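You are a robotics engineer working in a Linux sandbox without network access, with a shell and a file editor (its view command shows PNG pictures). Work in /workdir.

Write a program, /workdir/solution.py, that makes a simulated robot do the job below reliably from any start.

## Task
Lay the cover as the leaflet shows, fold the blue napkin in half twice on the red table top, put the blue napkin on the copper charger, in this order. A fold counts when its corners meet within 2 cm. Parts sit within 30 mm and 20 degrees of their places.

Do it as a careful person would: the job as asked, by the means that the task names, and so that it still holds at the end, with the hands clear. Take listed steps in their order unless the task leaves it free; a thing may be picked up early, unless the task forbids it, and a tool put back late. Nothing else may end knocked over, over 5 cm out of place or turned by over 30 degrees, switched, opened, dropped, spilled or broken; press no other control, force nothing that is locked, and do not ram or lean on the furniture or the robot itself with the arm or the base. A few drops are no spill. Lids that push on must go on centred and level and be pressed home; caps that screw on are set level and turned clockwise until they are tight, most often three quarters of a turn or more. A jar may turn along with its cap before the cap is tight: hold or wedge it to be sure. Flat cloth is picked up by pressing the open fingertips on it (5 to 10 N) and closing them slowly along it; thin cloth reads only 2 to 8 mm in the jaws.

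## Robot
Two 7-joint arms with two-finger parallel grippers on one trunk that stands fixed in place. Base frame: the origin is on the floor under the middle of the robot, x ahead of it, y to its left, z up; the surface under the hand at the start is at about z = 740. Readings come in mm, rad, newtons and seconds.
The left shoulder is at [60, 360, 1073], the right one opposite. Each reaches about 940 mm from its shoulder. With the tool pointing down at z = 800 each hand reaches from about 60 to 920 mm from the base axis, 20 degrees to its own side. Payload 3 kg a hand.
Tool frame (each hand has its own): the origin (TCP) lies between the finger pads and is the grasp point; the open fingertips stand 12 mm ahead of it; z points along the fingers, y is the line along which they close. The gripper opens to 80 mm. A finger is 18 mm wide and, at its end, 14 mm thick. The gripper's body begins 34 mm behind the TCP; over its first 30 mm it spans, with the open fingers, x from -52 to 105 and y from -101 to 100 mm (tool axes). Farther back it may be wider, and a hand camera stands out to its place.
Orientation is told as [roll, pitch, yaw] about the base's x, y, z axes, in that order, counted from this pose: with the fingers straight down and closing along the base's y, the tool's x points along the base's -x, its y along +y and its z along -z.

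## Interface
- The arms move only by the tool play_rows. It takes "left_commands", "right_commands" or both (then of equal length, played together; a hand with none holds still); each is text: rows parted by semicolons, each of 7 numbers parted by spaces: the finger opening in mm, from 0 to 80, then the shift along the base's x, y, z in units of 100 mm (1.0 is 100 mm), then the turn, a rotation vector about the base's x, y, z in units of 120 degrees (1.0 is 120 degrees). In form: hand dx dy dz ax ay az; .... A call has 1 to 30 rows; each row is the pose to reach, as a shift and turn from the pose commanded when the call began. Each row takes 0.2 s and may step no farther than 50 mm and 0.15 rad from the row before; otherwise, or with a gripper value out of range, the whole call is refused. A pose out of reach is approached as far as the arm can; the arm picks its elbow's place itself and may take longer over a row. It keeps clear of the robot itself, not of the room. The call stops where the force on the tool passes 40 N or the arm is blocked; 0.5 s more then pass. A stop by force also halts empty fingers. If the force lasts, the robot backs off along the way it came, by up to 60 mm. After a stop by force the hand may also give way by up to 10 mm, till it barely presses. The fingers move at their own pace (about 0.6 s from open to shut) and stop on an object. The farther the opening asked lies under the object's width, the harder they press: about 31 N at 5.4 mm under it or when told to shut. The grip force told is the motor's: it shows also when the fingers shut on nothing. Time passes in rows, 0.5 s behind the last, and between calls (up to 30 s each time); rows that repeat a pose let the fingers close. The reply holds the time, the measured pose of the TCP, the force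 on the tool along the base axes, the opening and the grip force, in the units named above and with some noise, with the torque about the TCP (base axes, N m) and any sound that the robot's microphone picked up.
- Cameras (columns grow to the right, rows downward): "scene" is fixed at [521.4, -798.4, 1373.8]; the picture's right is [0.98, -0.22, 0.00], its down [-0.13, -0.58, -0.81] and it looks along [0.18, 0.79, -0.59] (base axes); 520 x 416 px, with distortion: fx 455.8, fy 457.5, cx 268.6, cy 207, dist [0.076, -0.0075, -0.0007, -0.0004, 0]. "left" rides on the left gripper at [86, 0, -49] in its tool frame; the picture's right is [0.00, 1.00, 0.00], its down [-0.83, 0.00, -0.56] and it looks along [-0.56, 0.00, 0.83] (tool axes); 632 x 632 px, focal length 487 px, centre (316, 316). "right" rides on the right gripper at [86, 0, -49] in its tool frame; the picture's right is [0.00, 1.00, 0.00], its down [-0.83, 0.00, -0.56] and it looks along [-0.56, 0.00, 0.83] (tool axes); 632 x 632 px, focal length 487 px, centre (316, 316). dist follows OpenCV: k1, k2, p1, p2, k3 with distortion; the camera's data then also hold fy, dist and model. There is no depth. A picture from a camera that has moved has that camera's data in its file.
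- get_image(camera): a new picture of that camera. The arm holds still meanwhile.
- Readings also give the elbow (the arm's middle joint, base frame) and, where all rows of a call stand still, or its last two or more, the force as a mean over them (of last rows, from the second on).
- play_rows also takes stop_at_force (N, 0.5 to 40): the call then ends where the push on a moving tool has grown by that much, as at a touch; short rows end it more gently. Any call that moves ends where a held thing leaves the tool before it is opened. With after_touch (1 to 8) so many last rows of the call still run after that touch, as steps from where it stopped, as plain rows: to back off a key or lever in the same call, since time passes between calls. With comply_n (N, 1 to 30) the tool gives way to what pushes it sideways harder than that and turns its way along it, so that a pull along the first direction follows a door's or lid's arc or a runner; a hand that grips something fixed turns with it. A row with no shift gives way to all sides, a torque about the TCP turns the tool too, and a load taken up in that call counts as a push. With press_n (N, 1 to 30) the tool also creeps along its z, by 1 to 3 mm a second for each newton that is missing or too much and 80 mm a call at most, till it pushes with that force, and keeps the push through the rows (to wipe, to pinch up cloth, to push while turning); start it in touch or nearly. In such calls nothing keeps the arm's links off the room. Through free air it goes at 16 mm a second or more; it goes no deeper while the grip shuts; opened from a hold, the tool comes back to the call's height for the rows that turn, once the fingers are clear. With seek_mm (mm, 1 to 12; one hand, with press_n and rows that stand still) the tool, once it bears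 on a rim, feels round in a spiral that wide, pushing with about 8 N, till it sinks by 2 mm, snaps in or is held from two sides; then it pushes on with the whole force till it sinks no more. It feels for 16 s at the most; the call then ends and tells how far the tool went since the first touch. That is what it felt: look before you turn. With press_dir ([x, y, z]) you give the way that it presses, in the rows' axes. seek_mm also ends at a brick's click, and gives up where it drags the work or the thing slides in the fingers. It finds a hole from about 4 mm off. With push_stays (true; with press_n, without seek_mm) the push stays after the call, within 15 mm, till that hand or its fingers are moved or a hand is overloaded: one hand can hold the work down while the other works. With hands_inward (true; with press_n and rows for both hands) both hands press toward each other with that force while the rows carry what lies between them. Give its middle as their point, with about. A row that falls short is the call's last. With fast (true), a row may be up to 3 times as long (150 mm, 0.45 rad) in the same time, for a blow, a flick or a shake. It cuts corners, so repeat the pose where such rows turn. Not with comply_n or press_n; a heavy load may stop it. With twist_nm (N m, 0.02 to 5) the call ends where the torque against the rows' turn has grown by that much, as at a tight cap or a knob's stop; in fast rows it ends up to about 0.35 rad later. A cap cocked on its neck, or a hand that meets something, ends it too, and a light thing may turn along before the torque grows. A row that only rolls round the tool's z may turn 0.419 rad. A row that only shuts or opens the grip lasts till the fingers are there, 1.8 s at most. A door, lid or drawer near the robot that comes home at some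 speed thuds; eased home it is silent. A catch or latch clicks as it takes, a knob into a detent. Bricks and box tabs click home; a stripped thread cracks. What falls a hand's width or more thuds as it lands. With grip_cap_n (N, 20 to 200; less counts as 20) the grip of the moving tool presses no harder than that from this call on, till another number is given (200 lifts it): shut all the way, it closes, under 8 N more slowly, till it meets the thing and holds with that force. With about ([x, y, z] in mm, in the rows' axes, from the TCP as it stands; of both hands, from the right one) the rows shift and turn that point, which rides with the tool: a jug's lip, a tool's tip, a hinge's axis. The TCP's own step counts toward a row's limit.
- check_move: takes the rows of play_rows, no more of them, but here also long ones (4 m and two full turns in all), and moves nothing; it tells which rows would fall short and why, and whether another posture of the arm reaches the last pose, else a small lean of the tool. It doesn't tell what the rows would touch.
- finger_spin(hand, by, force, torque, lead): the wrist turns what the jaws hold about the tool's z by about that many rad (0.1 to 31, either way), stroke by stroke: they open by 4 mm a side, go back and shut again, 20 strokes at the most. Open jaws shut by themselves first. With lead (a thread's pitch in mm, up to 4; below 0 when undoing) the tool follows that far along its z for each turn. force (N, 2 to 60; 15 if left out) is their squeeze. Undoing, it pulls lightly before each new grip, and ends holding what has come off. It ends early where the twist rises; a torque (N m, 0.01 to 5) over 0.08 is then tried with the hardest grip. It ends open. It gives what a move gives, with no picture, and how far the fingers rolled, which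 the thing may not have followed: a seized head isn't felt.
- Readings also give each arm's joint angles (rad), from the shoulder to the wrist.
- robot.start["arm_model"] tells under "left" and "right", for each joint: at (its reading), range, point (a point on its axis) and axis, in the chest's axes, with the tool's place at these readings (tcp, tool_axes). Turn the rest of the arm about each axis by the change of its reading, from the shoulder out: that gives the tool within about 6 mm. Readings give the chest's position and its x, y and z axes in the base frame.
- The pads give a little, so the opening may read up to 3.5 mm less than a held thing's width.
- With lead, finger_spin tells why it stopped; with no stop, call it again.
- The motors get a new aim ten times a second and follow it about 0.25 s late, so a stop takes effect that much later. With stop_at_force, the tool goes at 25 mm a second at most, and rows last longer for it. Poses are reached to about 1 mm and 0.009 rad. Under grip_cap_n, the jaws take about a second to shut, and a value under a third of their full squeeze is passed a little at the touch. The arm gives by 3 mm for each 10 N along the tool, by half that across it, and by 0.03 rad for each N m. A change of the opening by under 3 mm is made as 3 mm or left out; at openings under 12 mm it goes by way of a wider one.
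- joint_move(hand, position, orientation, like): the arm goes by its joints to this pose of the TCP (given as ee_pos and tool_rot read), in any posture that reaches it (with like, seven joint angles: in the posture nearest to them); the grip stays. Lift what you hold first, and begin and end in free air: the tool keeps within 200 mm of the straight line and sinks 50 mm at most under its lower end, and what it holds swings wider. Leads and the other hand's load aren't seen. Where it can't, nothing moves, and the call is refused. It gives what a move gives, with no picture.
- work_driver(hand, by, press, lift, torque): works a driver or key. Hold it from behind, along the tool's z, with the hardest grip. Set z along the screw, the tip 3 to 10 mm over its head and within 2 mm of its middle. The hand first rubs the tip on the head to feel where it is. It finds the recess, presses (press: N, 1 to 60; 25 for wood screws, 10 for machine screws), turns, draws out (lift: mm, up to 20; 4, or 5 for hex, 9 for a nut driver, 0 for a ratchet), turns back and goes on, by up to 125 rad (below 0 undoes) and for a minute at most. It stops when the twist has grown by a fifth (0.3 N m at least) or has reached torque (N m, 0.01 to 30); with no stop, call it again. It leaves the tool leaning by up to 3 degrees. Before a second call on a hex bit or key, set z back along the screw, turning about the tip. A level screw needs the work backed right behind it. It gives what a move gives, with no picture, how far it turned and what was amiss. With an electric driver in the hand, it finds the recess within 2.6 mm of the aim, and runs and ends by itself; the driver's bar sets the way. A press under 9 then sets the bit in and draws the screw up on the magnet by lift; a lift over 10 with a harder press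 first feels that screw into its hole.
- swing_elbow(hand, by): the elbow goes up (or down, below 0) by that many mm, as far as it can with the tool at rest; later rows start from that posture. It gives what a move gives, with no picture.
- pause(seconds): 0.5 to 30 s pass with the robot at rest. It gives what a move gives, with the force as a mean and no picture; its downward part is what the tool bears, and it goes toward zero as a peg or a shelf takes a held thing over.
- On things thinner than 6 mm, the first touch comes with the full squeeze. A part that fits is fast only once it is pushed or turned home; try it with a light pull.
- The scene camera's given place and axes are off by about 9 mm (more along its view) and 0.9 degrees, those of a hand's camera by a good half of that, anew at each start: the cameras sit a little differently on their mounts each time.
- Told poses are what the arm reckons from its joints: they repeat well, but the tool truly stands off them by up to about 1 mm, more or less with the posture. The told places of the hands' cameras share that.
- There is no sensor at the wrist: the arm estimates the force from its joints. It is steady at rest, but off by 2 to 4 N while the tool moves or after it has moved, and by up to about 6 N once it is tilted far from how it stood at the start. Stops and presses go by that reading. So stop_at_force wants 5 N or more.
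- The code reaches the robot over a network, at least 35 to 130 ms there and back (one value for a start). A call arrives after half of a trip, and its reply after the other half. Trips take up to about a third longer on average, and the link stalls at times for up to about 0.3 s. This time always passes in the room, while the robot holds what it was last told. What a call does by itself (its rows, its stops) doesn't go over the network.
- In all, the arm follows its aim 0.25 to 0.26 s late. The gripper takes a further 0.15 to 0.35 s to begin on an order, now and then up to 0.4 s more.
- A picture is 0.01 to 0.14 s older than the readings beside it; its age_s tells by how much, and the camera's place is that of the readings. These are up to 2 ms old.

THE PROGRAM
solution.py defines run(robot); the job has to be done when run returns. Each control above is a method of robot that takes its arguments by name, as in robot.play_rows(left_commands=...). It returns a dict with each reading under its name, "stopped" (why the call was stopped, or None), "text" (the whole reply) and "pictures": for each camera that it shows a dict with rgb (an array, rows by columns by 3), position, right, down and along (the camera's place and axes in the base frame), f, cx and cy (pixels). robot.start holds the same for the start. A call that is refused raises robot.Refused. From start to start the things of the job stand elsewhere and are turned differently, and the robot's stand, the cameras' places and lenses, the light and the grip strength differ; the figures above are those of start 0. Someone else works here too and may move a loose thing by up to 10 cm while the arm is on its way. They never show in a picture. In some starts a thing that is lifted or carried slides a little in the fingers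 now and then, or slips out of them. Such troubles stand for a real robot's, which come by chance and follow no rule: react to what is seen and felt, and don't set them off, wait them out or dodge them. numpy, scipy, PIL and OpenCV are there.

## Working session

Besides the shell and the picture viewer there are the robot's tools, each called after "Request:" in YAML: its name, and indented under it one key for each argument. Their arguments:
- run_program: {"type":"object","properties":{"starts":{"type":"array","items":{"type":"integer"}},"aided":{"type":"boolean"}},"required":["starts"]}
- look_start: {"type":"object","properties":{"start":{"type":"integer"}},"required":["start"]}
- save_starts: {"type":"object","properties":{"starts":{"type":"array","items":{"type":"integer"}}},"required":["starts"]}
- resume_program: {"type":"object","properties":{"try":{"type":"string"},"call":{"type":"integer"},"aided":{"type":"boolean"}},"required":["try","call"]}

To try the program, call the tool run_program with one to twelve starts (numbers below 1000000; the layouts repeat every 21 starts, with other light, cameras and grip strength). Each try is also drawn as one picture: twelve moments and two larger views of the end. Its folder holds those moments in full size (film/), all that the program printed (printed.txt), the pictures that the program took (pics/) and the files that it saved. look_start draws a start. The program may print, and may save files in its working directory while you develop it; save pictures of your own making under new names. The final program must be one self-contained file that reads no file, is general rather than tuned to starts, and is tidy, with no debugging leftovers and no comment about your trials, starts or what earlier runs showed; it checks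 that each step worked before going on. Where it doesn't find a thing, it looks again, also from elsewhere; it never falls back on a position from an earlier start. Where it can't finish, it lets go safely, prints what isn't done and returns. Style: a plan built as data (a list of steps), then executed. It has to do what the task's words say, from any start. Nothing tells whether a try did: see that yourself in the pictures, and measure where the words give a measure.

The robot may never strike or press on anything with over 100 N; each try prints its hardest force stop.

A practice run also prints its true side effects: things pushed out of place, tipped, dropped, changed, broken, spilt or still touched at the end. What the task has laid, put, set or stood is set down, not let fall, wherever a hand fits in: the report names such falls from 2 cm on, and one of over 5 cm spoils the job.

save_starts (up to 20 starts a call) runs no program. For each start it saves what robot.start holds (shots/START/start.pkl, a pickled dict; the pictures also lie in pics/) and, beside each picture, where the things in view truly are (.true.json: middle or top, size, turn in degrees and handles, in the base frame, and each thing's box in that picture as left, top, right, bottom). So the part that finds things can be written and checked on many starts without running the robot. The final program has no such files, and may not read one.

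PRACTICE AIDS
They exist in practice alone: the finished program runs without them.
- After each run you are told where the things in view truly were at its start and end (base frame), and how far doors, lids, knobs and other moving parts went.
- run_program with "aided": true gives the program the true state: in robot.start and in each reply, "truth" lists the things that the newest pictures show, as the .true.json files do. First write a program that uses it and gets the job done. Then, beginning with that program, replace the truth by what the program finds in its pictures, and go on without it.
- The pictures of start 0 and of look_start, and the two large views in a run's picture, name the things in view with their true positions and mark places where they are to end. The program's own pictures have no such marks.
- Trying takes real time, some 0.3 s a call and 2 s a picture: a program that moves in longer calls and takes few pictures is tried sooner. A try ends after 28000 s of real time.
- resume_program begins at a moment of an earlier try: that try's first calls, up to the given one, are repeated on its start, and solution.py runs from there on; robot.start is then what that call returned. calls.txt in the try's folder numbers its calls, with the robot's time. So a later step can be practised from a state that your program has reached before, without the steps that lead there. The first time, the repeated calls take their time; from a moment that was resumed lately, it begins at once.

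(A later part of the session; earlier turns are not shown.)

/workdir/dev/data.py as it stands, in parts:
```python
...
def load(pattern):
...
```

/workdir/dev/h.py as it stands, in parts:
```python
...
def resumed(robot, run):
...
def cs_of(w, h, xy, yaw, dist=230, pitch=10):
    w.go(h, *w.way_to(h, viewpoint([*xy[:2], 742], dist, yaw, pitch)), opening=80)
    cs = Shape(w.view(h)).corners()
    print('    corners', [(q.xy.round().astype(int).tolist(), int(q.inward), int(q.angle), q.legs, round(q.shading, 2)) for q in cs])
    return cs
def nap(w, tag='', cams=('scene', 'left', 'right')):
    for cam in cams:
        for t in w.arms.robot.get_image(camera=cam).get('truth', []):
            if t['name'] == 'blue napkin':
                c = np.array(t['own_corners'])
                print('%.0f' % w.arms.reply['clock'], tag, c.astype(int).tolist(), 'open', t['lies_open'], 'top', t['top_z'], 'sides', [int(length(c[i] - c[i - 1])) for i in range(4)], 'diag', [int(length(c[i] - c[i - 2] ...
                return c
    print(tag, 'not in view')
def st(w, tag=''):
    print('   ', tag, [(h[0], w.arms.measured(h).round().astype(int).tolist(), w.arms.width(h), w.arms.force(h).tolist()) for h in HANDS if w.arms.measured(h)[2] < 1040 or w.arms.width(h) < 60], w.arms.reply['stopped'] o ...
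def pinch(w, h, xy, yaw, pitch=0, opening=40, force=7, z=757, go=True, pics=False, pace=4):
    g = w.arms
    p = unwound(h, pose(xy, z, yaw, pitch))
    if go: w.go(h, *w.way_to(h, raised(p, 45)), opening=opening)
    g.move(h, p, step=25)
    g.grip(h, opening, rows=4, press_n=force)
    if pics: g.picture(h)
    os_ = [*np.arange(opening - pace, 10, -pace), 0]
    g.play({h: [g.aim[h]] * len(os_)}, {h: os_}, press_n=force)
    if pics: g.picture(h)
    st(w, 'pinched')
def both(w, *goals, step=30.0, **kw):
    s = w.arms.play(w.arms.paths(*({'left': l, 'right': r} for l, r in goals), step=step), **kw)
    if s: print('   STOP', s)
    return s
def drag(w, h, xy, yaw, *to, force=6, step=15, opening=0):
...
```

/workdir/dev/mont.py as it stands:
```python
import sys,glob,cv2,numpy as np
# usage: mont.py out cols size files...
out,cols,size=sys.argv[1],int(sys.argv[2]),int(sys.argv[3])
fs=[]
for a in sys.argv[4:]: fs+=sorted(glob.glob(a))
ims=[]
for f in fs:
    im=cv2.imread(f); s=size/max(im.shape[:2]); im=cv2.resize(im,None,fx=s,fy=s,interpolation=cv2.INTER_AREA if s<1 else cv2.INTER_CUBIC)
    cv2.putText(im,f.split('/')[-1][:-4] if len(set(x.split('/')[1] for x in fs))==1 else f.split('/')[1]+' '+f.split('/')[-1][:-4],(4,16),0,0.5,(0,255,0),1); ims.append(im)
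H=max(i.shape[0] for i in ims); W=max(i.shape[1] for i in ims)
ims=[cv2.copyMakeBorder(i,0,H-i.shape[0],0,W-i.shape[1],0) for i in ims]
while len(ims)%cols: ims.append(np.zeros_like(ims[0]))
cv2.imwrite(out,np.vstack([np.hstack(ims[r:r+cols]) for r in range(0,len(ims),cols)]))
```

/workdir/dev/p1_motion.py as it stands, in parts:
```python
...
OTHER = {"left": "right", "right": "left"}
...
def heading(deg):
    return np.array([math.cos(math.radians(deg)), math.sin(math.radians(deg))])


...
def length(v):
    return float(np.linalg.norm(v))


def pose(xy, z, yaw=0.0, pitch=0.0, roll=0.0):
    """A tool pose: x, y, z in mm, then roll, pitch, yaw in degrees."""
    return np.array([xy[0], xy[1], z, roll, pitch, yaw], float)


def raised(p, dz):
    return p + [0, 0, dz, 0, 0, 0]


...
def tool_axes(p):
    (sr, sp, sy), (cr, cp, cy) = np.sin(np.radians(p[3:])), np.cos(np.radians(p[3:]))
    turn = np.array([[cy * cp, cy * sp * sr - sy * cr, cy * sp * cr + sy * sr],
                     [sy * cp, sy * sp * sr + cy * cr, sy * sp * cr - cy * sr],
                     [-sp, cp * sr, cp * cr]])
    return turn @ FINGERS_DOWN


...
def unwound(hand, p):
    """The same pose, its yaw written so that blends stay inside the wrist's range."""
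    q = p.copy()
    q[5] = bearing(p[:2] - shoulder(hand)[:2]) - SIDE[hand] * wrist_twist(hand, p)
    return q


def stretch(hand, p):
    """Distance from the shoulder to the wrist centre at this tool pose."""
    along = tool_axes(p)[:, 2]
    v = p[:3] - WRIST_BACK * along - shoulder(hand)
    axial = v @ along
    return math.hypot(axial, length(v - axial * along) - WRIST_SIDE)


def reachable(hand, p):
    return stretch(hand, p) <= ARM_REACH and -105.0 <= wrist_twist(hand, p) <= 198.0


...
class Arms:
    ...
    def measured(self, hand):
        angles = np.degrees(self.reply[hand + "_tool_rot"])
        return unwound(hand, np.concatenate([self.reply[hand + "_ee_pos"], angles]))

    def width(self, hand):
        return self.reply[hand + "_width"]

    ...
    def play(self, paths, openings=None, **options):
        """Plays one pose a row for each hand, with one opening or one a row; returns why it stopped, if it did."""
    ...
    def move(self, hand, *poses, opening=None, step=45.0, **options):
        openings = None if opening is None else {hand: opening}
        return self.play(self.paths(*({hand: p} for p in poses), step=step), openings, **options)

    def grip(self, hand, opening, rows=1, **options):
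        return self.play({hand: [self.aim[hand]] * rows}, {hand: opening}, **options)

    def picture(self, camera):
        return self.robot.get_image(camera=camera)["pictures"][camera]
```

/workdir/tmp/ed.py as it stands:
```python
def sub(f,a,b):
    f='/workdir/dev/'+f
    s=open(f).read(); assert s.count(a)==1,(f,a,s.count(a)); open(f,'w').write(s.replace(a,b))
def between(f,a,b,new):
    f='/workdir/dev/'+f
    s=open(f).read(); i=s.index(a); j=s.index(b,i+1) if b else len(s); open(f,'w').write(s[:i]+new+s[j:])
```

View /workdir/tmp/a.png

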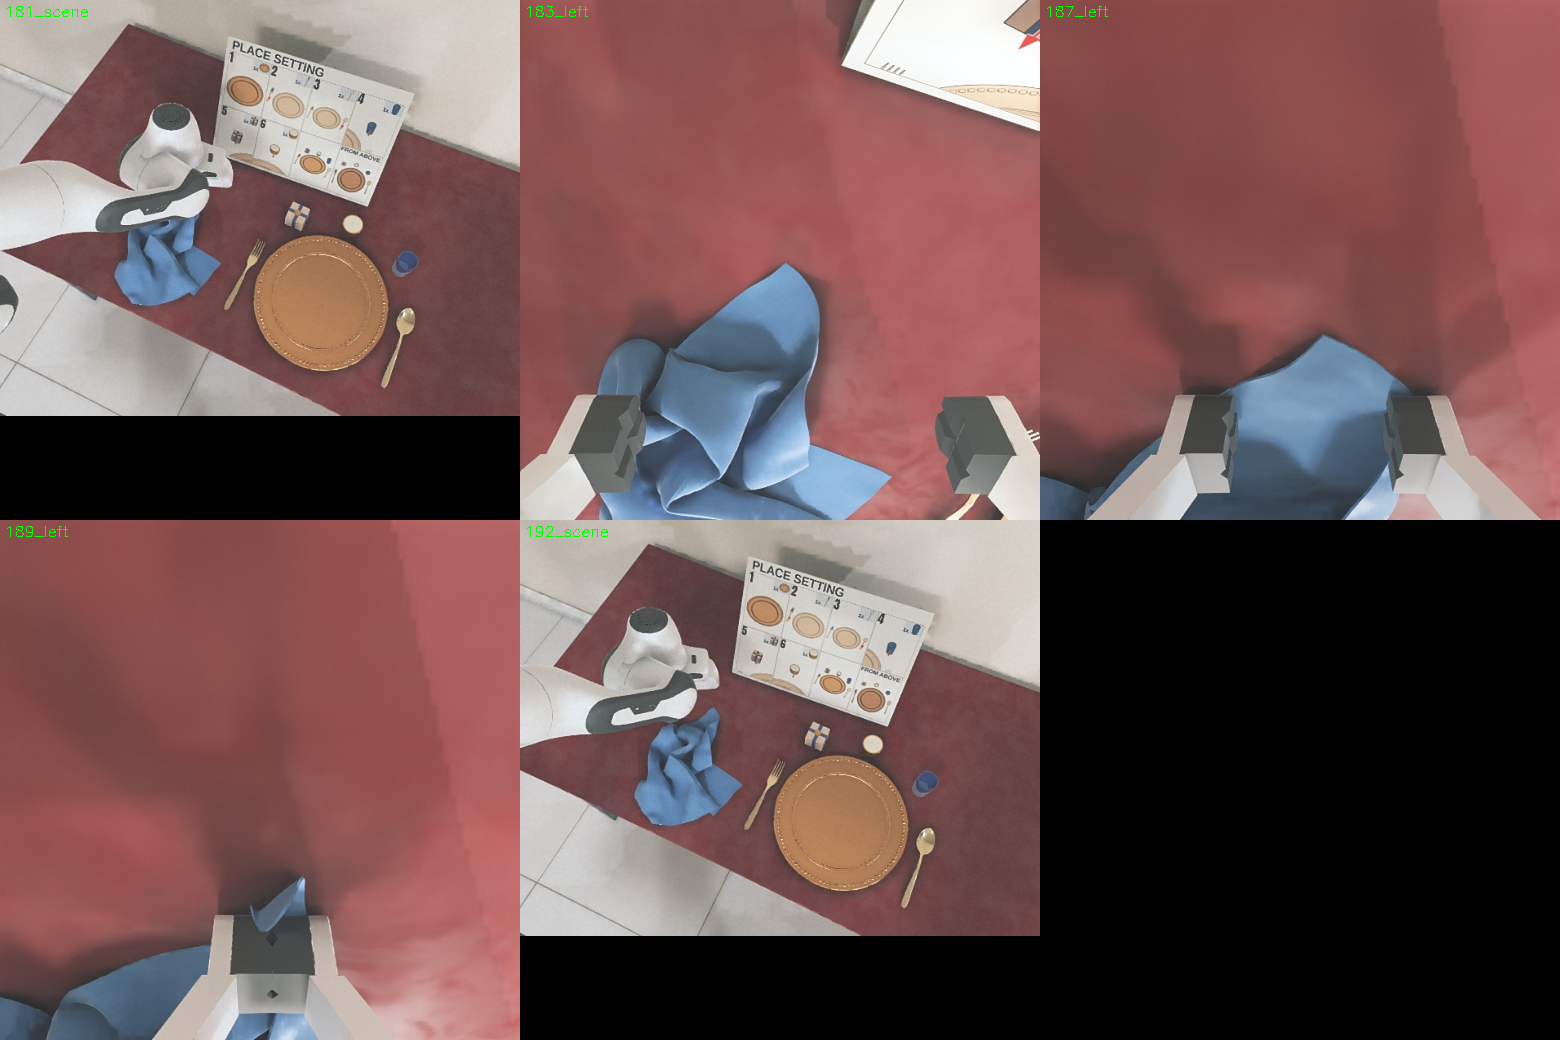

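```bash
cd /workdir && python3 - <<'E'
import json,glob,numpy as np
for s in range(20):
    P={}
    for f in glob.glob(f'shots/{s}/pics/*.true.json'):
        d=json.load(open(f))
        for t in (d if isinstance(d,list) else d.get('things',d)):
            if isinstance(t,dict) and 'middle' in t: P[t['name']]=t['middle']
    print(s,{k.split()[-1]:[int(v[0]),int(v[1])] for k,v in P.items() if 'charger' not in k})
E
```

```text
0 {}
1 {}
2 {}
3 {}
4 {}
5 {}
6 {}
7 {}
8 {}
9 {}
10 {}
11 {}
12 {}
13 {}
14 {}
15 {}
16 {}
17 {}
18 {}
19 {}
```

```bash
cd /workdir && ls -R shots/1 | head; cat dev/data.py | head -40
```

```text
shots/1:
pics
start.pkl

shots/1/pics:
000_left.json
000_left.png
000_left.true.json
000_right.json
000_right.png
import pickle,glob,sys,json
def load(pattern):
    out=[]
    for f in sorted(glob.glob(pattern)):
        log=pickle.load(open(f,'rb'))
        T={t['name']:t for e in log for t in e['truth']}
        for h in HANDS:
            S=[];cs=[]
            for e in log:
                if e['hand']==h and e['tag']=='cal':
                    v=View(e['pic']); r=find_charger(v)
                    if r: S.append((v,r[1])); cs.append(r[0])
            m,c,e=fit_mount(S,cs[0])
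            for k,e in enumerate(log):
                if e['hand']==h: out.append((f.split('/')[1]+':%d'%k,e['tag'],View(e['pic'],m),T))
    return out
def shots():
    out=[]
    for i in range(20):
        d=pickle.load(open(f'shots/{i}/start.pkl','rb'))
        T={t['name']:t for c in ('scene','left','right') for t in json.load(open(f'shots/{i}/pics/000_{c}.true.json'))['things']}
        for h in HANDS: out.append((f'shot{i}{h}','start',View(d['pictures'][h]),T))
    return out
NAMES={'fork':'dessert fork','spoon':'dessert spoon','glass':'blue shot glass','box':'pink favour box','light':'gold tea light'}
np.set_printoptions(precision=1,suppress=True,linewidth=200)
```

```bash
cd /workdir && ls shots/1/pics; head -c 600 shots/1/pics/000_left.true.json; python3 - <<'E'
import json,glob,numpy as np
print()
for s in range(20):
    P={}
    for f in glob.glob(f'shots/{s}/pics/*.true.json'):
        for t in json.load(open(f))['things']:
            m=[v for k,v in t.items() if k.startswith('middle')]
            if m: P[t['name']]=m[0]
    print(s,' '.join('%s(%d,%d)'%(k.split()[-1],v[0],v[1]) for k,v in sorted(P.items()) if 'charger' not in k and 'leaf' not in k))
E
```

```text
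000_left.json
000_left.png
000_left.true.json
000_right.json
000_right.png
000_right.true.json
000_scene.json
000_scene.png
000_scene.true.json
{"time_s": 0.0, "things": [{"name": "dessert fork", "centre": [843.0, 246.0, 746.0], "size": [180.0, 22.0, 13.0], "yaw": -92.0, "tilt": 0, "foot_top_z": [740.0, 753.0], "box": [238, 450, 420, 471]}, {"name": "dessert spoon", "centre": [742.0, 292.0, 747.0], "size": [180.0, 39.0, 14.0], "yaw": -111.0, "tilt": 0, "foot_top_z": [739.0, 754.0], "box": [285, 352, 473, 412]}, {"name": "blue shot glass", "centre": [712.0, 145.0, 774.0], "size": [45.0, 43.0, 68.0], "yaw": -82.0, "tilt": 0, "foot_top_z": [740.0, 808.0], "box": [167, 341, 235, 435]}, {"name": "pink favour box", "centre": [890.0, -281.0,
0 
1 
2 
3 
4 
5 
6 
7 
8 
9 
10 
11 
12 
13 
14 
15 
16 
17 
18 
19 
```

```bash
cd /workdir && python3 - <<'E'
import json,glob,numpy as np
for s in range(20):
    P={}
    for f in glob.glob(f'shots/{s}/pics/*.true.json'):
        for t in json.load(open(f))['things']:
            if 'centre' in t: P[t['name']]=t['centre']+[t.get('yaw',0)]
    print(s,' '.join('%s(%d,%d%s)'%(k.split()[-1],v[0],v[1],',%d'%v[3] if 'dess' in k else '') for k,v in sorted(P.items()) if 'charger' not in k and 'leaf' not in k))
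E
```

```text
0 napkin(588,220) glass(736,136) fork(831,275,-92) spoon(764,339,-94) light(813,103) box(856,-436)
1 napkin(588,220) glass(712,145) fork(843,246,-92) spoon(742,292,-111) light(766,45) box(890,-281)
2 napkin(588,220) glass(748,29) fork(859,298,-75) spoon(742,292,-87) light(810,65) box(903,-400)
3 napkin(588,220) glass(733,30) fork(827,272,-92) spoon(762,301,-85) light(699,106) box(939,-376)
4 napkin(588,220) glass(716,117) fork(796,271,-73) spoon(718,260,-85) light(817,105) box(706,-463)
5 napkin(588,220) glass(735,31) fork(852,237,-87) spoon(757,200,-102) light(828,59) box(850,-357)
6 napkin(588,220) glass(712,153) fork(851,334,-79) spoon(769,304,-81) light(795,77) box(817,-429)
7 napkin(588,320) glass(840,229) fork(855,374,-95) spoon(741,402,-103) light(731,202) box(871,-311)
8 napkin(588,220) glass(713,27) fork(826,331,-89) spoon(746,268,-106) light(781,112) box(733,-426)
9 napkin(588,220) glass(752,75) fork(776,347,-97) spoon(710,324,-91) light(834,27) box(811,-431)
10 napkin(588,220) glass(713,51) fork(872,289,-83) spoon(760,275,-99) light(797,51) box(866,-407)
11 napkin(588,220) glass(764,153) fork(902,306,-121) spoon(773,303,-95) light(748,47) box(729,-399)
12 napkin(588,220) glass(703,57) fork(841,216,-107) spoon(721,243,-83) light(803,58) box(738,-407)
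13 napkin(588,220) glass(680,106) fork(850,287,-96) spoon(761,247,-101) light(842,-21) box(670,-462)
14 napkin(588,120) glass(734,10) fork(823,237,-71) spoon(727,195,-85) light(732,-69) box(896,-380)
15 napkin(588,320) glass(742,152) fork(820,270,-93) spoon(899,374,-91) light(821,135) box(687,-308)
16 napkin(588,220) glass(734,144) fork(818,240,-72) spoon(730,326,-83) light(762,44) box(872,-389)
17 napkin(588,120) glass(702,33) fork(882,181,-104) spoon(756,203,-93) light(785,-49) box(801,-474)
18 napkin(588,220) glass(709,79) fork(851,291,-96) spoon(746,280,-112) light(863,-77) box(845,-295)
19 napkin(588,220) glass(820,122) fork(845,333,-72) spoon(725,281,-84) light(701,106) box(777,-384)
```

```bash
cd /workdir && cat > dev/e10.py <<'E'


def run(robot):
    w = resumed(robot, '015_start13'); g = w.arms; h = 'left'
    drag(w, h, np.array([673., 174]) + 13 * heading(172), 172, (730, 170), (765, 215, 200))
    inward = 194
    def own():
        for t in robot.get_image(camera=h)['truth']:
            if t['name'] == 'blue napkin': return np.array(t['own_corners'][1])
    B = own()[:2]
    # closing axis relative to the diagonal, opening, along closing axis, across
    for k, (axis, opening, a, b) in enumerate([(45, 30, 24, 14), (-45, 30, 24, 14), (0, 30, 32, 0), (45, 40, 30, 20), (-45, 40, 30, 20), (90, 40, 0, 35), (90, 30, 0, 22)]):
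        u = heading(inward + axis); v = heading(inward + axis - 90 * np.sign(axis))
        p = unwound(h, pose(B + a * u + b * v, 757, inward + axis - 90 + (180 if axis < 10 else 0)))
        if not reachable(h, p): p = unwound(h, p + [0, 0, 0, 0, 0, 180])
        g.move(h, raised(g.aim[h], 10), raised(p, 50), opening=opening); g.move(h, p, step=25)
        g.grip(h, opening, rows=4, press_n=7)
        os_ = [*np.arange(opening - 10, 10, -10), 0]
        g.play({h: [g.aim[h]] * len(os_)}, {h: os_}, press_n=7)
        w0 = g.width(h); g.picture(h)
        g.move(h, raised(g.aim[h], 45)); c = own()
        print(k, (axis, opening, a, b), int(p[5]), w0, g.width(h), (c - g.measured(h)[:3]).round().tolist(), flush=True)
        g.move(h, raised(p, 2), step=15); g.grip(h, 50); g.move(h, raised(p, 50), opening=0); c = own()
        q = unwound(h, pose(c[:2] + 11 * heading(inward), 757, inward))
        g.move(h, raised(q, 40), q, step=25); g.grip(h, 0, rows=3, press_n=6)
        g.move(h, pose(np.array([778, 218]) + (8 - 3 * k) * heading(inward), g.aim[h][2], inward), step=8, press_n=6)
        g.move(h, raised(g.aim[h], 50)); B = own()[:2]
E
./mk.sh p1_motion.py p2_view.py p3_parts.py p4_table.py p5_cell.py p6_cover.py p7_cloth.py h.py e10.py
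```

```text
1265 ../solution.py
```

Request:
resume_program:
  try: "runs/015_start13"
  call: 143
  aided: true

```text
start 13: the program ran to its end; ended at 421 s after 118 calls; force stops 0; side effects: none; picture: runs/023_start13/film.png
truly, at the start (base frame, mm): dessert fork middle [850.0, 287.0, 746.0], turned -96.0 degrees; dessert spoon middle [761.0, 247.0, 747.0], turned -101.0 degrees; blue shot glass middle [680.0, 106.0, 774.0], turned -60.0 degrees; pink favour box middle [670.0, -462.0, 761.0], turned -80.0 degrees; gold tea light middle [842.0, -21.0, 755.0], turned -86.0 degrees; blue napkin middle [588.0, 220.0, 758.0], its own corners [[619.0, 304.0, 742.0], [673.0, 174.0, 741.0], [638.0, 104.0, 741.0], [505.0, 228.0, 741.0]], 29% lying open; red table top top [810.0, 0.0, 740.0], turned -90.0 degrees; cover charger top [650.0, -170.0, 745.0], turned -90.0 degrees; copper charger middle [650.0, -170.0, 747.0], turned -90.0 degrees
truly, at the end (base frame, mm): dessert fork middle [630.0, 12.0, 746.0], turned -2.0 degrees; dessert spoon middle [625.0, -359.0, 747.0], turned 0.0 degrees; blue shot glass middle [796.0, -312.0, 774.0], turned -151.0 degrees; pink favour box middle [809.0, -44.0, 761.0], turned -91.0 degrees; gold tea light middle [843.0, -173.0, 755.0], turned -86.0 degrees; blue napkin middle [635.0, 215.0, 751.0], its own corners [[633.0, 313.0, 742.0], [818.0, 221.0, 741.0], [608.0, 38.0, 741.0], [505.0, 228.0, 741.0]], 49% lying open; red table top top [810.0, 0.0, 740.0], turned -90.0 degrees; cover charger top [650.0, -170.0, 745.0], turned -90.0 degrees; leaflet middle [996.0, 26.0, 873.0], turned -86.0 degrees; copper charger middle [650.0, -170.0, 747.0], turned -90.0 degrees
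    dragged [('l', [765, 214, 753, 0, 0, -160], 0.0, [-1.1, -2.6, 7.6])] 
0 (45, 30, 24, 14) -31 2.3 1.6 [14.0, 9.0, -14.0]
1 (-45, 30, 24, 14) -120 2.3 2.3 [16.0, 8.0, -23.0]
2 (0, 30, 32, 0) -76 1.8 1.8 [13.0, 2.0, -32.0]
3 (45, 40, 30, 20) -30 2.3 2.3 [21.0, -6.0, -38.0]
4 (-45, 40, 30, 20) -120 2.8 2.8 [32.0, 23.0, -16.0]
5 (90, 40, 0, 35) -166 1.8 1.8 [39.0, 5.0, 6.0]
6 (90, 30, 0, 22) -165 2.5 2.3 [9.0, -5.0, -36.0]
```

```bash
cd /workdir && python3 - <<'E'
import glob,cv2,numpy as np
fs=sorted(glob.glob('runs/023_start13/pics/*left.png'))
print(len(fs))
ims=[cv2.imread(f)[300:632,150:482] for f in fs[1:]]
rows=[np.hstack([cv2.resize(i,(250,250)) for i in ims[k::4][:7]]) for k in (0,1,3)]
cv2.imwrite('tmp/a.png',np.vstack(rows))
E
```

```text
29
```

View /workdir/tmp/a.png

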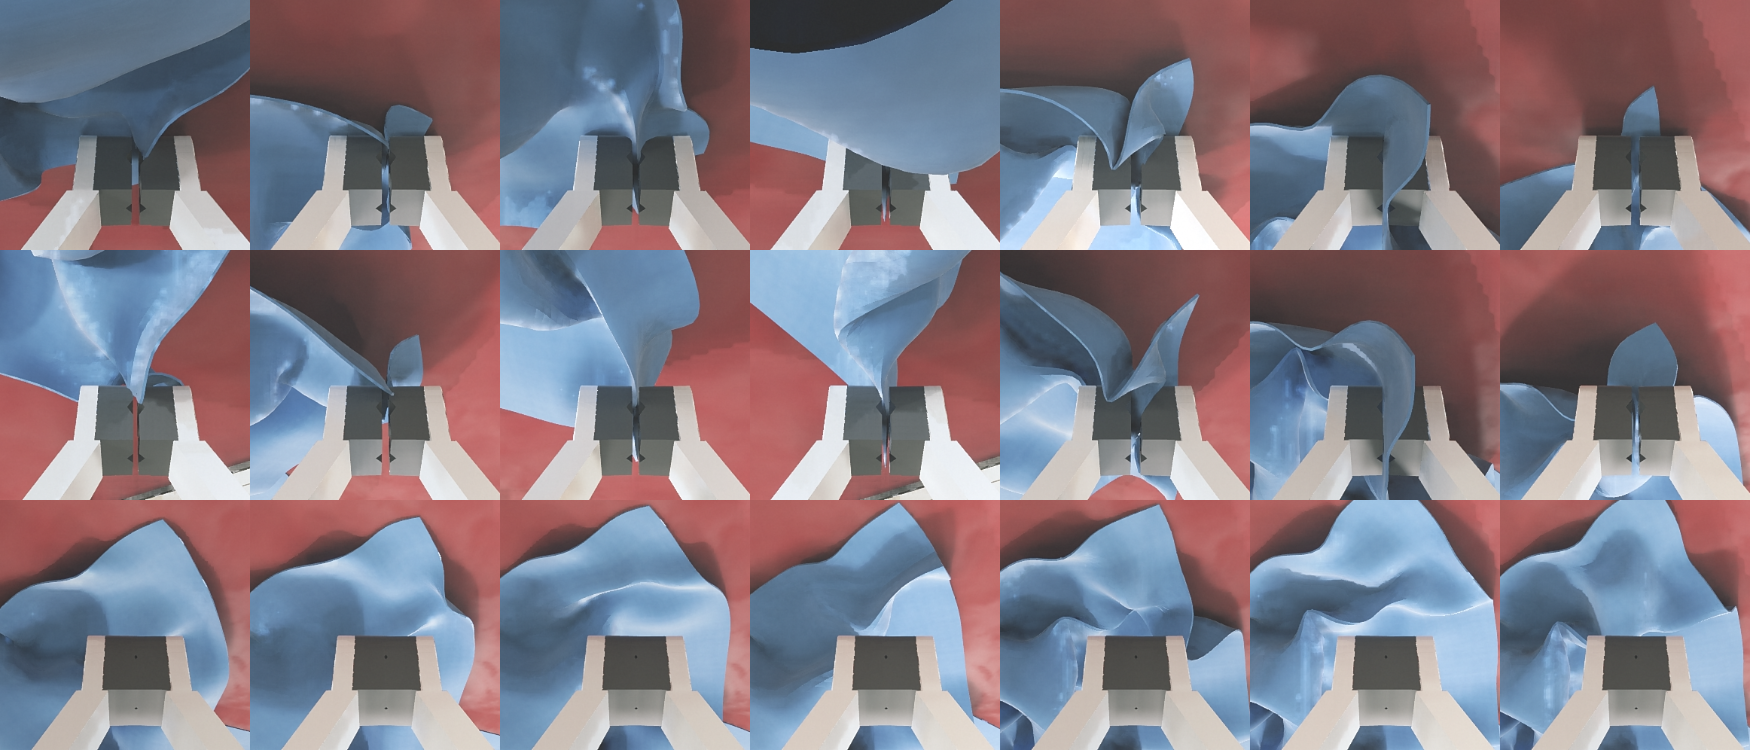

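```bash
cd /workdir && python3 - <<'E'
exec(open('tmp/ed.py').read())
sub('h.py',"pics=False, pace=4)","pics=False, pace=10)")
E
cat > dev/e10.py <<'E'


def hem(w, h, q, along, opening=30, a=24, b=14):
    # along: +1 if the held edge leaves the corner at inward+45
    edge, side = q.inward + 45 * along, q.inward - 45 * along
    pinch(w, h, q.xy + a * heading(side) + b * heading(edge), edge, opening=opening)


def run(robot):
    w = resumed(robot, '015_start13'); g = w.arms
    drag(w, 'left', np.array([673., 174]) + 13 * heading(172), 172, (730, 170), (765, 215, 200))
    c = nap(w, 'dragged')
    q = min(cs_of(w, 'left', c[1], 200), key=lambda q: length(q.xy - c[1][:2]))
    hem(w, 'left', q, 1)
    g.move('left', raised(g.aim['left'], 30), pose((720, 330), 810, 250)); st(w)
    c = nap(w, 'B pinched')
    if c[1][2] < 760: return
    q = min(cs_of(w, 'right', c[2], 100), key=lambda q: length(q.xy - c[2][:2]))
    hem(w, 'right', q, -1)
    both(w, (pose((680, 350), 880, 260), pose((620, 120), 860, 90)), (pose((540, 380), 1070, 270), pose((540, 120), 1070, 90)))
    st(w); nap(w, 'up')
    both(w, (pose((540, 387), 1070, 270), pose((540, 113), 1070, 90)))
    st(w); nap(w, 'up')
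    both(w, (pose((420, 387), 1070, 270), pose((420, 113), 1070, 90)), (pose((420, 387), 900, 270), pose((420, 113), 900, 90)))
    st(w); nap(w, 'hang')
    both(w, (pose((480, 387), 830, 270), pose((480, 113), 830, 90)), (pose((620, 387), 820, 270), pose((620, 113), 820, 90)), step=20)
    st(w); nap(w, 'half')
    both(w, (pose((760, 387), 820, 270, 0, 20), pose((760, 113), 820, 90, 0, -20)), step=20)
    st(w); nap(w, 'laid'); g.picture('left'); g.picture('right')
E
./mk.sh p1_motion.py p2_view.py p3_parts.py p4_table.py p5_cell.py p6_cover.py p7_cloth.py h.py e10.py
python3 - <<'E'
exec(open('/workdir/dev/p1_motion.py').read())
for r in (20,-20): print(r, tool_axes(pose((760,113),820,90,0,r))[:,2], stretch('right',pose((760,113),820,90,0,r)), tool_axes(pose((760,113),820,270,0,r))[:,2])
E
```

```text
1267 ../solution.py
20 [-3.42020143e-01  2.09426937e-17 -9.39692621e-01] 820.8593003041151 [ 3.42020143e-01 -6.28280811e-17 -9.39692621e-01]
-20 [ 3.42020143e-01 -2.09426937e-17 -9.39692621e-01] 707.287837448953 [-3.42020143e-01  6.28280811e-17 -9.39692621e-01]
```

Request:
resume_program:
  try: "runs/015_start13"
  call: 143
  aided: true

```text
start 13: the program ran to its end; ended at 297 s after 32 calls; force stops 0; side effects: cover napkin is still touched; picture: runs/024_start13/film.png
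truly, at the start (base frame, mm): dessert fork middle [850.0, 287.0, 746.0], turned -96.0 degrees; dessert spoon middle [761.0, 247.0, 747.0], turned -101.0 degrees; blue shot glass middle [680.0, 106.0, 774.0], turned -60.0 degrees; pink favour box middle [670.0, -462.0, 761.0], turned -80.0 degrees; gold tea light middle [842.0, -21.0, 755.0], turned -86.0 degrees; blue napkin middle [588.0, 220.0, 758.0], its own corners [[619.0, 304.0, 742.0], [673.0, 174.0, 741.0], [638.0, 104.0, 741.0], [505.0, 228.0, 741.0]], 29% lying open; red table top top [810.0, 0.0, 740.0], turned -90.0 degrees; cover charger top [650.0, -170.0, 745.0], turned -90.0 degrees; copper charger middle [650.0, -170.0, 747.0], turned -90.0 degrees
truly, at the end (base frame, mm): dessert fork middle [630.0, 12.0, 746.0], turned -2.0 degrees; dessert spoon middle [625.0, -359.0, 747.0], turned 0.0 degrees; blue shot glass middle [796.0, -312.0, 774.0], turned -151.0 degrees; pink favour box middle [809.0, -44.0, 761.0], turned -91.0 degrees; gold tea light middle [843.0, -173.0, 755.0], turned -86.0 degrees; blue napkin middle [590.0, 372.0, 753.0], its own corners [[526.0, 515.0, 742.0], [773.0, 404.0, 798.0], [502.0, 418.0, 742.0], [545.0, 289.0, 741.0]], 40% lying open; red table top top [810.0, 0.0, 740.0], turned -90.0 degrees; cover charger top [650.0, -170.0, 745.0], turned -90.0 degrees; leaflet middle [996.0, 26.0, 873.0], turned -86.0 degrees; copper charger middle [650.0, -170.0, 747.0], turned -90.0 degrees
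    dragged [('l', [765, 214, 753, 0, 0, -160], 0.0, [-0.7, -2.0, 7.6])] 
255 dragged [[616, 305, 742], [778, 217, 741], [631, 74, 741], [505, 228, 741]] open 0.39 top 796.0 sides [135, 184, 205, 198] diag [231, 273]
    corners [([632, 75], 125, 84, [55, 75], 0.02), ([775, 216], -166, 88, [30, 75], 0.03)]
    pinched [('l', [748, 216, 754, 0, 0, -121], 2.3, [-1.1, 0.3, 8.1])] 
     [('l', [720, 329, 805, -1, 0, -110], 2.3, [-0.4, -0.6, -0.9])] 
270 B pinched [[597, 310, 742], [734, 340, 783], [627, 66, 741], [505, 228, 741]] open 0.38 top 812.0 sides [123, 146, 297, 202] diag [245, 258]
    corners [([626, 69], 116, 86, [75, 75], 0.01)]
    pinched [('l', [720, 329, 805, -1, 0, -110], 2.3, [0.4, -0.4, -0.9]), ('r', [608, 90, 753, 0, 0, 72], 1.2, [0.8, 0.9, 6.7])] 
     [('l', [539, 381, 1070, 0, 0, -90], 2.3, [0.7, -1.3, 0.2]), ('r', [539, 119, 1065, 0, 0, 90], 0.7, [2.2, 0.7, 0.2])] 
288 up [[603, 428, 774], [540, 396, 1044], [538, 382, 769], [508, 230, 741]] open 0.2 top 1070.0 sides [222, 279, 275, 157] diag [79, 346]
     [('l', [539, 389, 1070, 0, 0, -90], 2.3, [1.9, -1.9, -1.4]), ('r', [540, 113, 1070, 0, 0, 90], 0.7, [1.2, 0.3, 1.9])] 
289 up [[603, 439, 774], [540, 404, 1044], [532, 392, 769], [508, 230, 741]] open 0.2 top 1070.0 sides [231, 279, 275, 166] diag [85, 350]
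     [('l', [420, 388, 900, 0, 0, -90], 2.3, [0.6, 0.2, -0.7]), ('r', [420, 113, 900, 0, 0, 90], 0.7, [2.4, 0.9, 0.3])] 
292 hang [[435, 448, 601], [420, 404, 874], [441, 328, 625], [500, 275, 741]] open 0.13 top 900.0 sides [231, 276, 261, 140] diag [122, 201]
     [('l', [619, 388, 820, 0, 0, -90], 2.3, [-0.2, -0.8, -0.3]), ('r', [620, 113, 820, 0, 0, 90], 0.7, [1.1, 0.1, 0.4])] 
295 half [[443, 476, 645], [619, 403, 794], [419, 381, 648], [500, 284, 741]] open 0.24 top 820.0 sides [222, 241, 248, 156] diag [98, 176]
     [('l', [760, 388, 820, 20, 0, -90], 2.3, [0.8, 0.4, -1.0]), ('r', [760, 113, 820, -20, 0, 90], 0.7, [0.4, -0.3, 0.5])] 
297 laid [[526, 515, 742], [773, 404, 798], [502, 418, 742], [545, 289, 741]] open 0.4 top 820.0 sides [226, 276, 277, 135] diag [99, 261]
```

```bash
cd /workdir && python3 dev/mont.py tmp/a.png 4 400 'runs/024_start13/pics/*.png'
```

```text
(no output)
```

View /workdir/tmp/a.png

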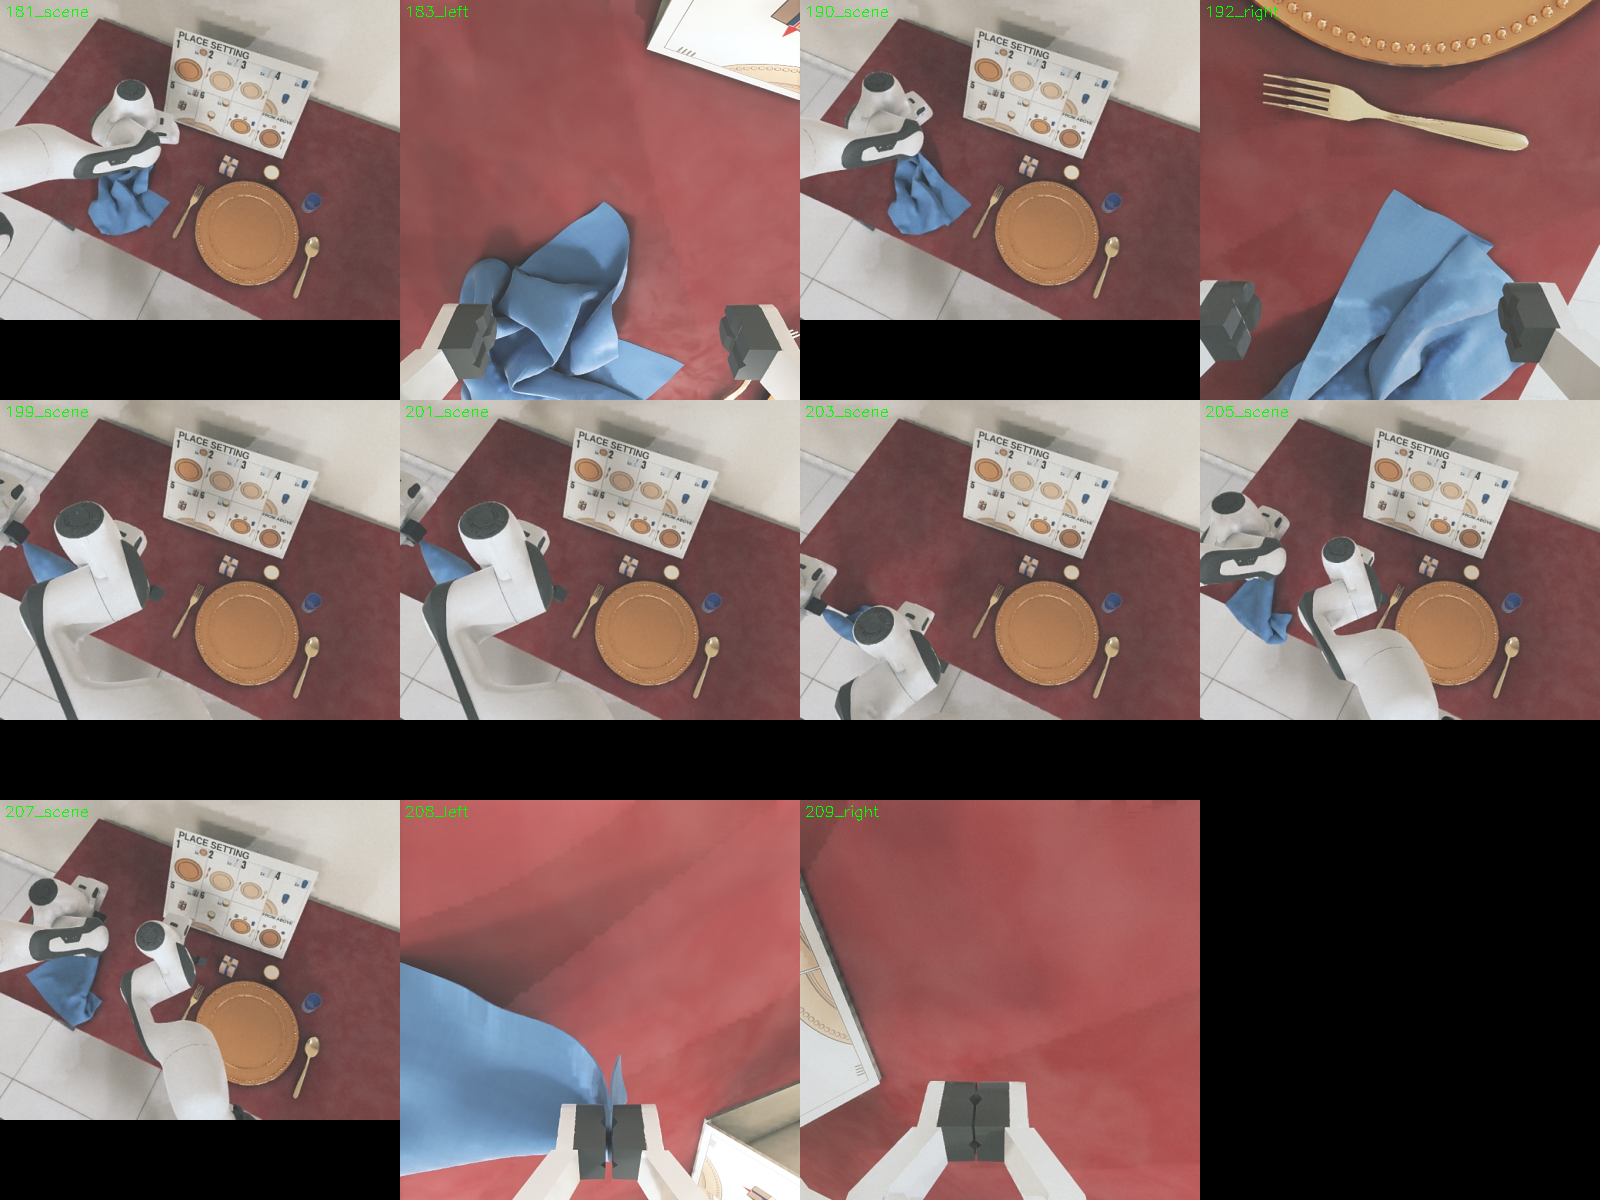

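```bash
cd /workdir && cat >> dev/h.py <<'E'
def own(w, h, i):
    for cam in (h, 'scene', OTHER[h]):
        for t in w.arms.robot.get_image(camera=cam)['truth']:
            if t['name'] == 'blue napkin': return np.array(t['own_corners'][i])
def hem(w, h, i, inward, along):
    g = w.arms
    for k, (opening, a, b) in enumerate([(30, 24, 14), (40, 30, 20), (30, 24, 18), (36, 28, 14), (40, 30, 20)]):
        c = own(w, h, i)
        cs = [q for q in cs_of(w, h, c, inward + 30 * along) if length(q.xy - c[:2]) < 15]
        xy, inward = (cs[0].xy, cs[0].inward) if cs else (c[:2], inward)
        edge, side = inward + 45 * along, inward - 45 * along
        pinch(w, h, xy + a * heading(side) + b * heading(edge), edge, opening=opening, pics=True)
        p = g.aim[h]
        g.move(h, raised(p, 45)); c = own(w, h, i)
        print('   hem', h, k, g.width(h), (c - g.measured(h)[:3]).round(), flush=True)
        if c[2] > 757 and g.width(h) > 1.3: return True
        g.move(h, raised(p, 5)); g.grip(h, 40); g.move(h, raised(p, 50))
E
cat > dev/e10.py <<'E'


def run(robot):
    w = resumed(robot, '015_start13'); g = w.arms
    drag(w, 'left', np.array([673., 174]) + 13 * heading(172), 172, (730, 170), (765, 215, 200))
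    if not hem(w, 'left', 1, 194, 1): return
    g.move('left', pose((700, 310), 800, 250)); st(w)
    if not hem(w, 'right', 2, 116, -1): return
    both(w, (pose((680, 350), 880, 260), pose((620, 120), 860, 90)), (pose((540, 380), 1070, 270), pose((540, 120), 1070, 90)))
    st(w); nap(w, 'up')
    both(w, (pose((540, 387), 1070, 270), pose((540, 113), 1070, 90)))
    st(w); nap(w, 'up')
    both(w, (pose((420, 387), 1070, 270), pose((420, 113), 1070, 90)), (pose((420, 387), 900, 270), pose((420, 113), 900, 90)))
    st(w); nap(w, 'hang')
    both(w, (pose((480, 387), 830, 270), pose((480, 113), 830, 90)), (pose((620, 387), 820, 270), pose((620, 113), 820, 90)), step=20)
    st(w); nap(w, 'half')
    both(w, (pose((760, 387), 820, 270, 0, 20), pose((760, 113), 820, 90, 0, -20)), step=20)
    st(w); nap(w, 'laid'); g.picture('left'); g.picture('right')
E
./mk.sh p1_motion.py p2_view.py p3_parts.py p4_table.py p5_cell.py p6_cover.py p7_cloth.py h.py e10.py
```

```text
1273 ../solution.py
```

Request:
resume_program:
  try: "runs/015_start13"
  call: 143
  aided: true

```text
start 13: the program ran to its end; ended at 298 s after 40 calls; force stops 0; side effects: cover napkin is still touched; picture: runs/025_start13/film.png
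truly, at the start (base frame, mm): dessert fork middle [850.0, 287.0, 746.0], turned -96.0 degrees; dessert spoon middle [761.0, 247.0, 747.0], turned -101.0 degrees; blue shot glass middle [680.0, 106.0, 774.0], turned -60.0 degrees; pink favour box middle [670.0, -462.0, 761.0], turned -80.0 degrees; gold tea light middle [842.0, -21.0, 755.0], turned -86.0 degrees; blue napkin middle [588.0, 220.0, 758.0], its own corners [[619.0, 304.0, 742.0], [673.0, 174.0, 741.0], [638.0, 104.0, 741.0], [505.0, 228.0, 741.0]], 29% lying open; red table top top [810.0, 0.0, 740.0], turned -90.0 degrees; cover charger top [650.0, -170.0, 745.0], turned -90.0 degrees; copper charger middle [650.0, -170.0, 747.0], turned -90.0 degrees
truly, at the end (base frame, mm): dessert fork middle [630.0, 12.0, 746.0], turned -2.0 degrees; dessert spoon middle [625.0, -359.0, 747.0], turned 0.0 degrees; blue shot glass middle [796.0, -312.0, 774.0], turned -151.0 degrees; pink favour box middle [809.0, -44.0, 761.0], turned -91.0 degrees; gold tea light middle [843.0, -173.0, 755.0], turned -86.0 degrees; blue napkin middle [646.0, 258.0, 755.0], its own corners [[493.0, 435.0, 742.0], [772.0, 404.0, 797.0], [770.0, 99.0, 798.0], [486.0, 107.0, 745.0]], 87% lying open; red table top top [810.0, 0.0, 740.0], turned -90.0 degrees; cover charger top [650.0, -170.0, 745.0], turned -90.0 degrees; leaflet middle [996.0, 26.0, 873.0], turned -86.0 degrees; copper charger middle [650.0, -170.0, 747.0], turned -90.0 degrees
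    dragged [('l', [765, 214, 753, 0, 0, -160], 0.0, [-1.1, -2.6, 7.6])] 
    corners [([632, 75], 125, 87, [40, 55], 0.01), ([776, 215], -165, 90, [30, 75], 0.03)]
    pinched [('l', [749, 215, 753, 0, 0, -120], 2.3, [-1.2, -0.7, 8.0])] 
   hem left 0 2.3 [ 18.   8. -21.]
     [('l', [701, 309, 799, 0, 0, -110], 2.3, [0.4, 0.3, -0.9])] 
    corners [([538, 97], 37, 100, [16, 75], 0.12), ([630, 76], 124, 85, [75, 75], 0.01)]
    pinched [('l', [701, 309, 800, 0, 0, -110], 2.3, [0.2, -0.5, -0.1]), ('r', [610, 95, 753, 0, 0, 80], 2.1, [0.2, -0.5, 8.5])] 
   hem right 0 2.1 [  2. -17. -21.]
     [('l', [540, 379, 1070, 0, 0, -90], 2.3, [0.1, -1.0, -0.9]), ('r', [539, 120, 1071, 0, 0, 90], 2.1, [-0.2, 1.0, 0.8])] 
289 up [[497, 417, 770], [540, 396, 1044], [544, 104, 1050], [538, 123, 773]] open 0.19 top 1071.0 sides [296, 278, 292, 277] diag [422, 384]
     [('l', [540, 386, 1070, 0, 0, -90], 2.3, [0.2, -1.5, -0.8]), ('r', [540, 114, 1071, 0, 0, 90], 2.1, [0.7, 2.6, -0.3])] 
290 up [[512, 415, 767], [540, 403, 1044], [546, 97, 1050], [556, 114, 774]] open 0.13 top 1071.0 sides [304, 278, 306, 276] diag [427, 395]
     [('l', [421, 386, 900, 0, 0, -90], 2.3, [0.1, -0.1, -0.4]), ('r', [420, 113, 901, 0, 0, 90], 2.1, [1.9, 1.2, -0.4])] 
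293 hang [[412, 420, 595], [421, 403, 874], [426, 98, 879], [416, 108, 602]] open 0.13 top 901.0 sides [312, 279, 305, 277] diag [429, 401]
     [('l', [620, 386, 821, 0, 0, -90], 2.3, [-0.7, 0.1, -0.5]), ('r', [620, 113, 821, 0, 0, 90], 2.1, [-0.3, 1.2, 0.7])] 
296 half [[435, 428, 633], [620, 403, 794], [622, 98, 797], [460, 113, 634]] open 0.57 top 822.0 sides [315, 246, 305, 230] diag [413, 367]
     [('l', [760, 387, 820, 20, 0, -90], 2.3, [0.4, 0.3, -0.1]), ('r', [760, 113, 821, -20, 0, 90], 1.8, [1.7, -0.3, -0.3])] 
298 laid [[493, 435, 742], [772, 404, 797], [771, 99, 798], [486, 107, 745]] open 0.87 top 821.0 sides [328, 286, 305, 289] diag [439, 415]
```

```bash
cd /workdir && python3 dev/mont.py tmp/a.png 4 400 'runs/025_start13/pics/20[3-9]*.png' 'runs/025_start13/pics/21*.png' 'runs/025_start13/film/1[12]*'; ls runs/025_start13/film
```

```text
00_240s.png
01_254s.png
02_268s.png
03_268s.png
04_285s.png
05_289s.png
06_290s.png
07_293s.png
08_296s.png
09_296s.png
10_298s.png
11_298s.png
```

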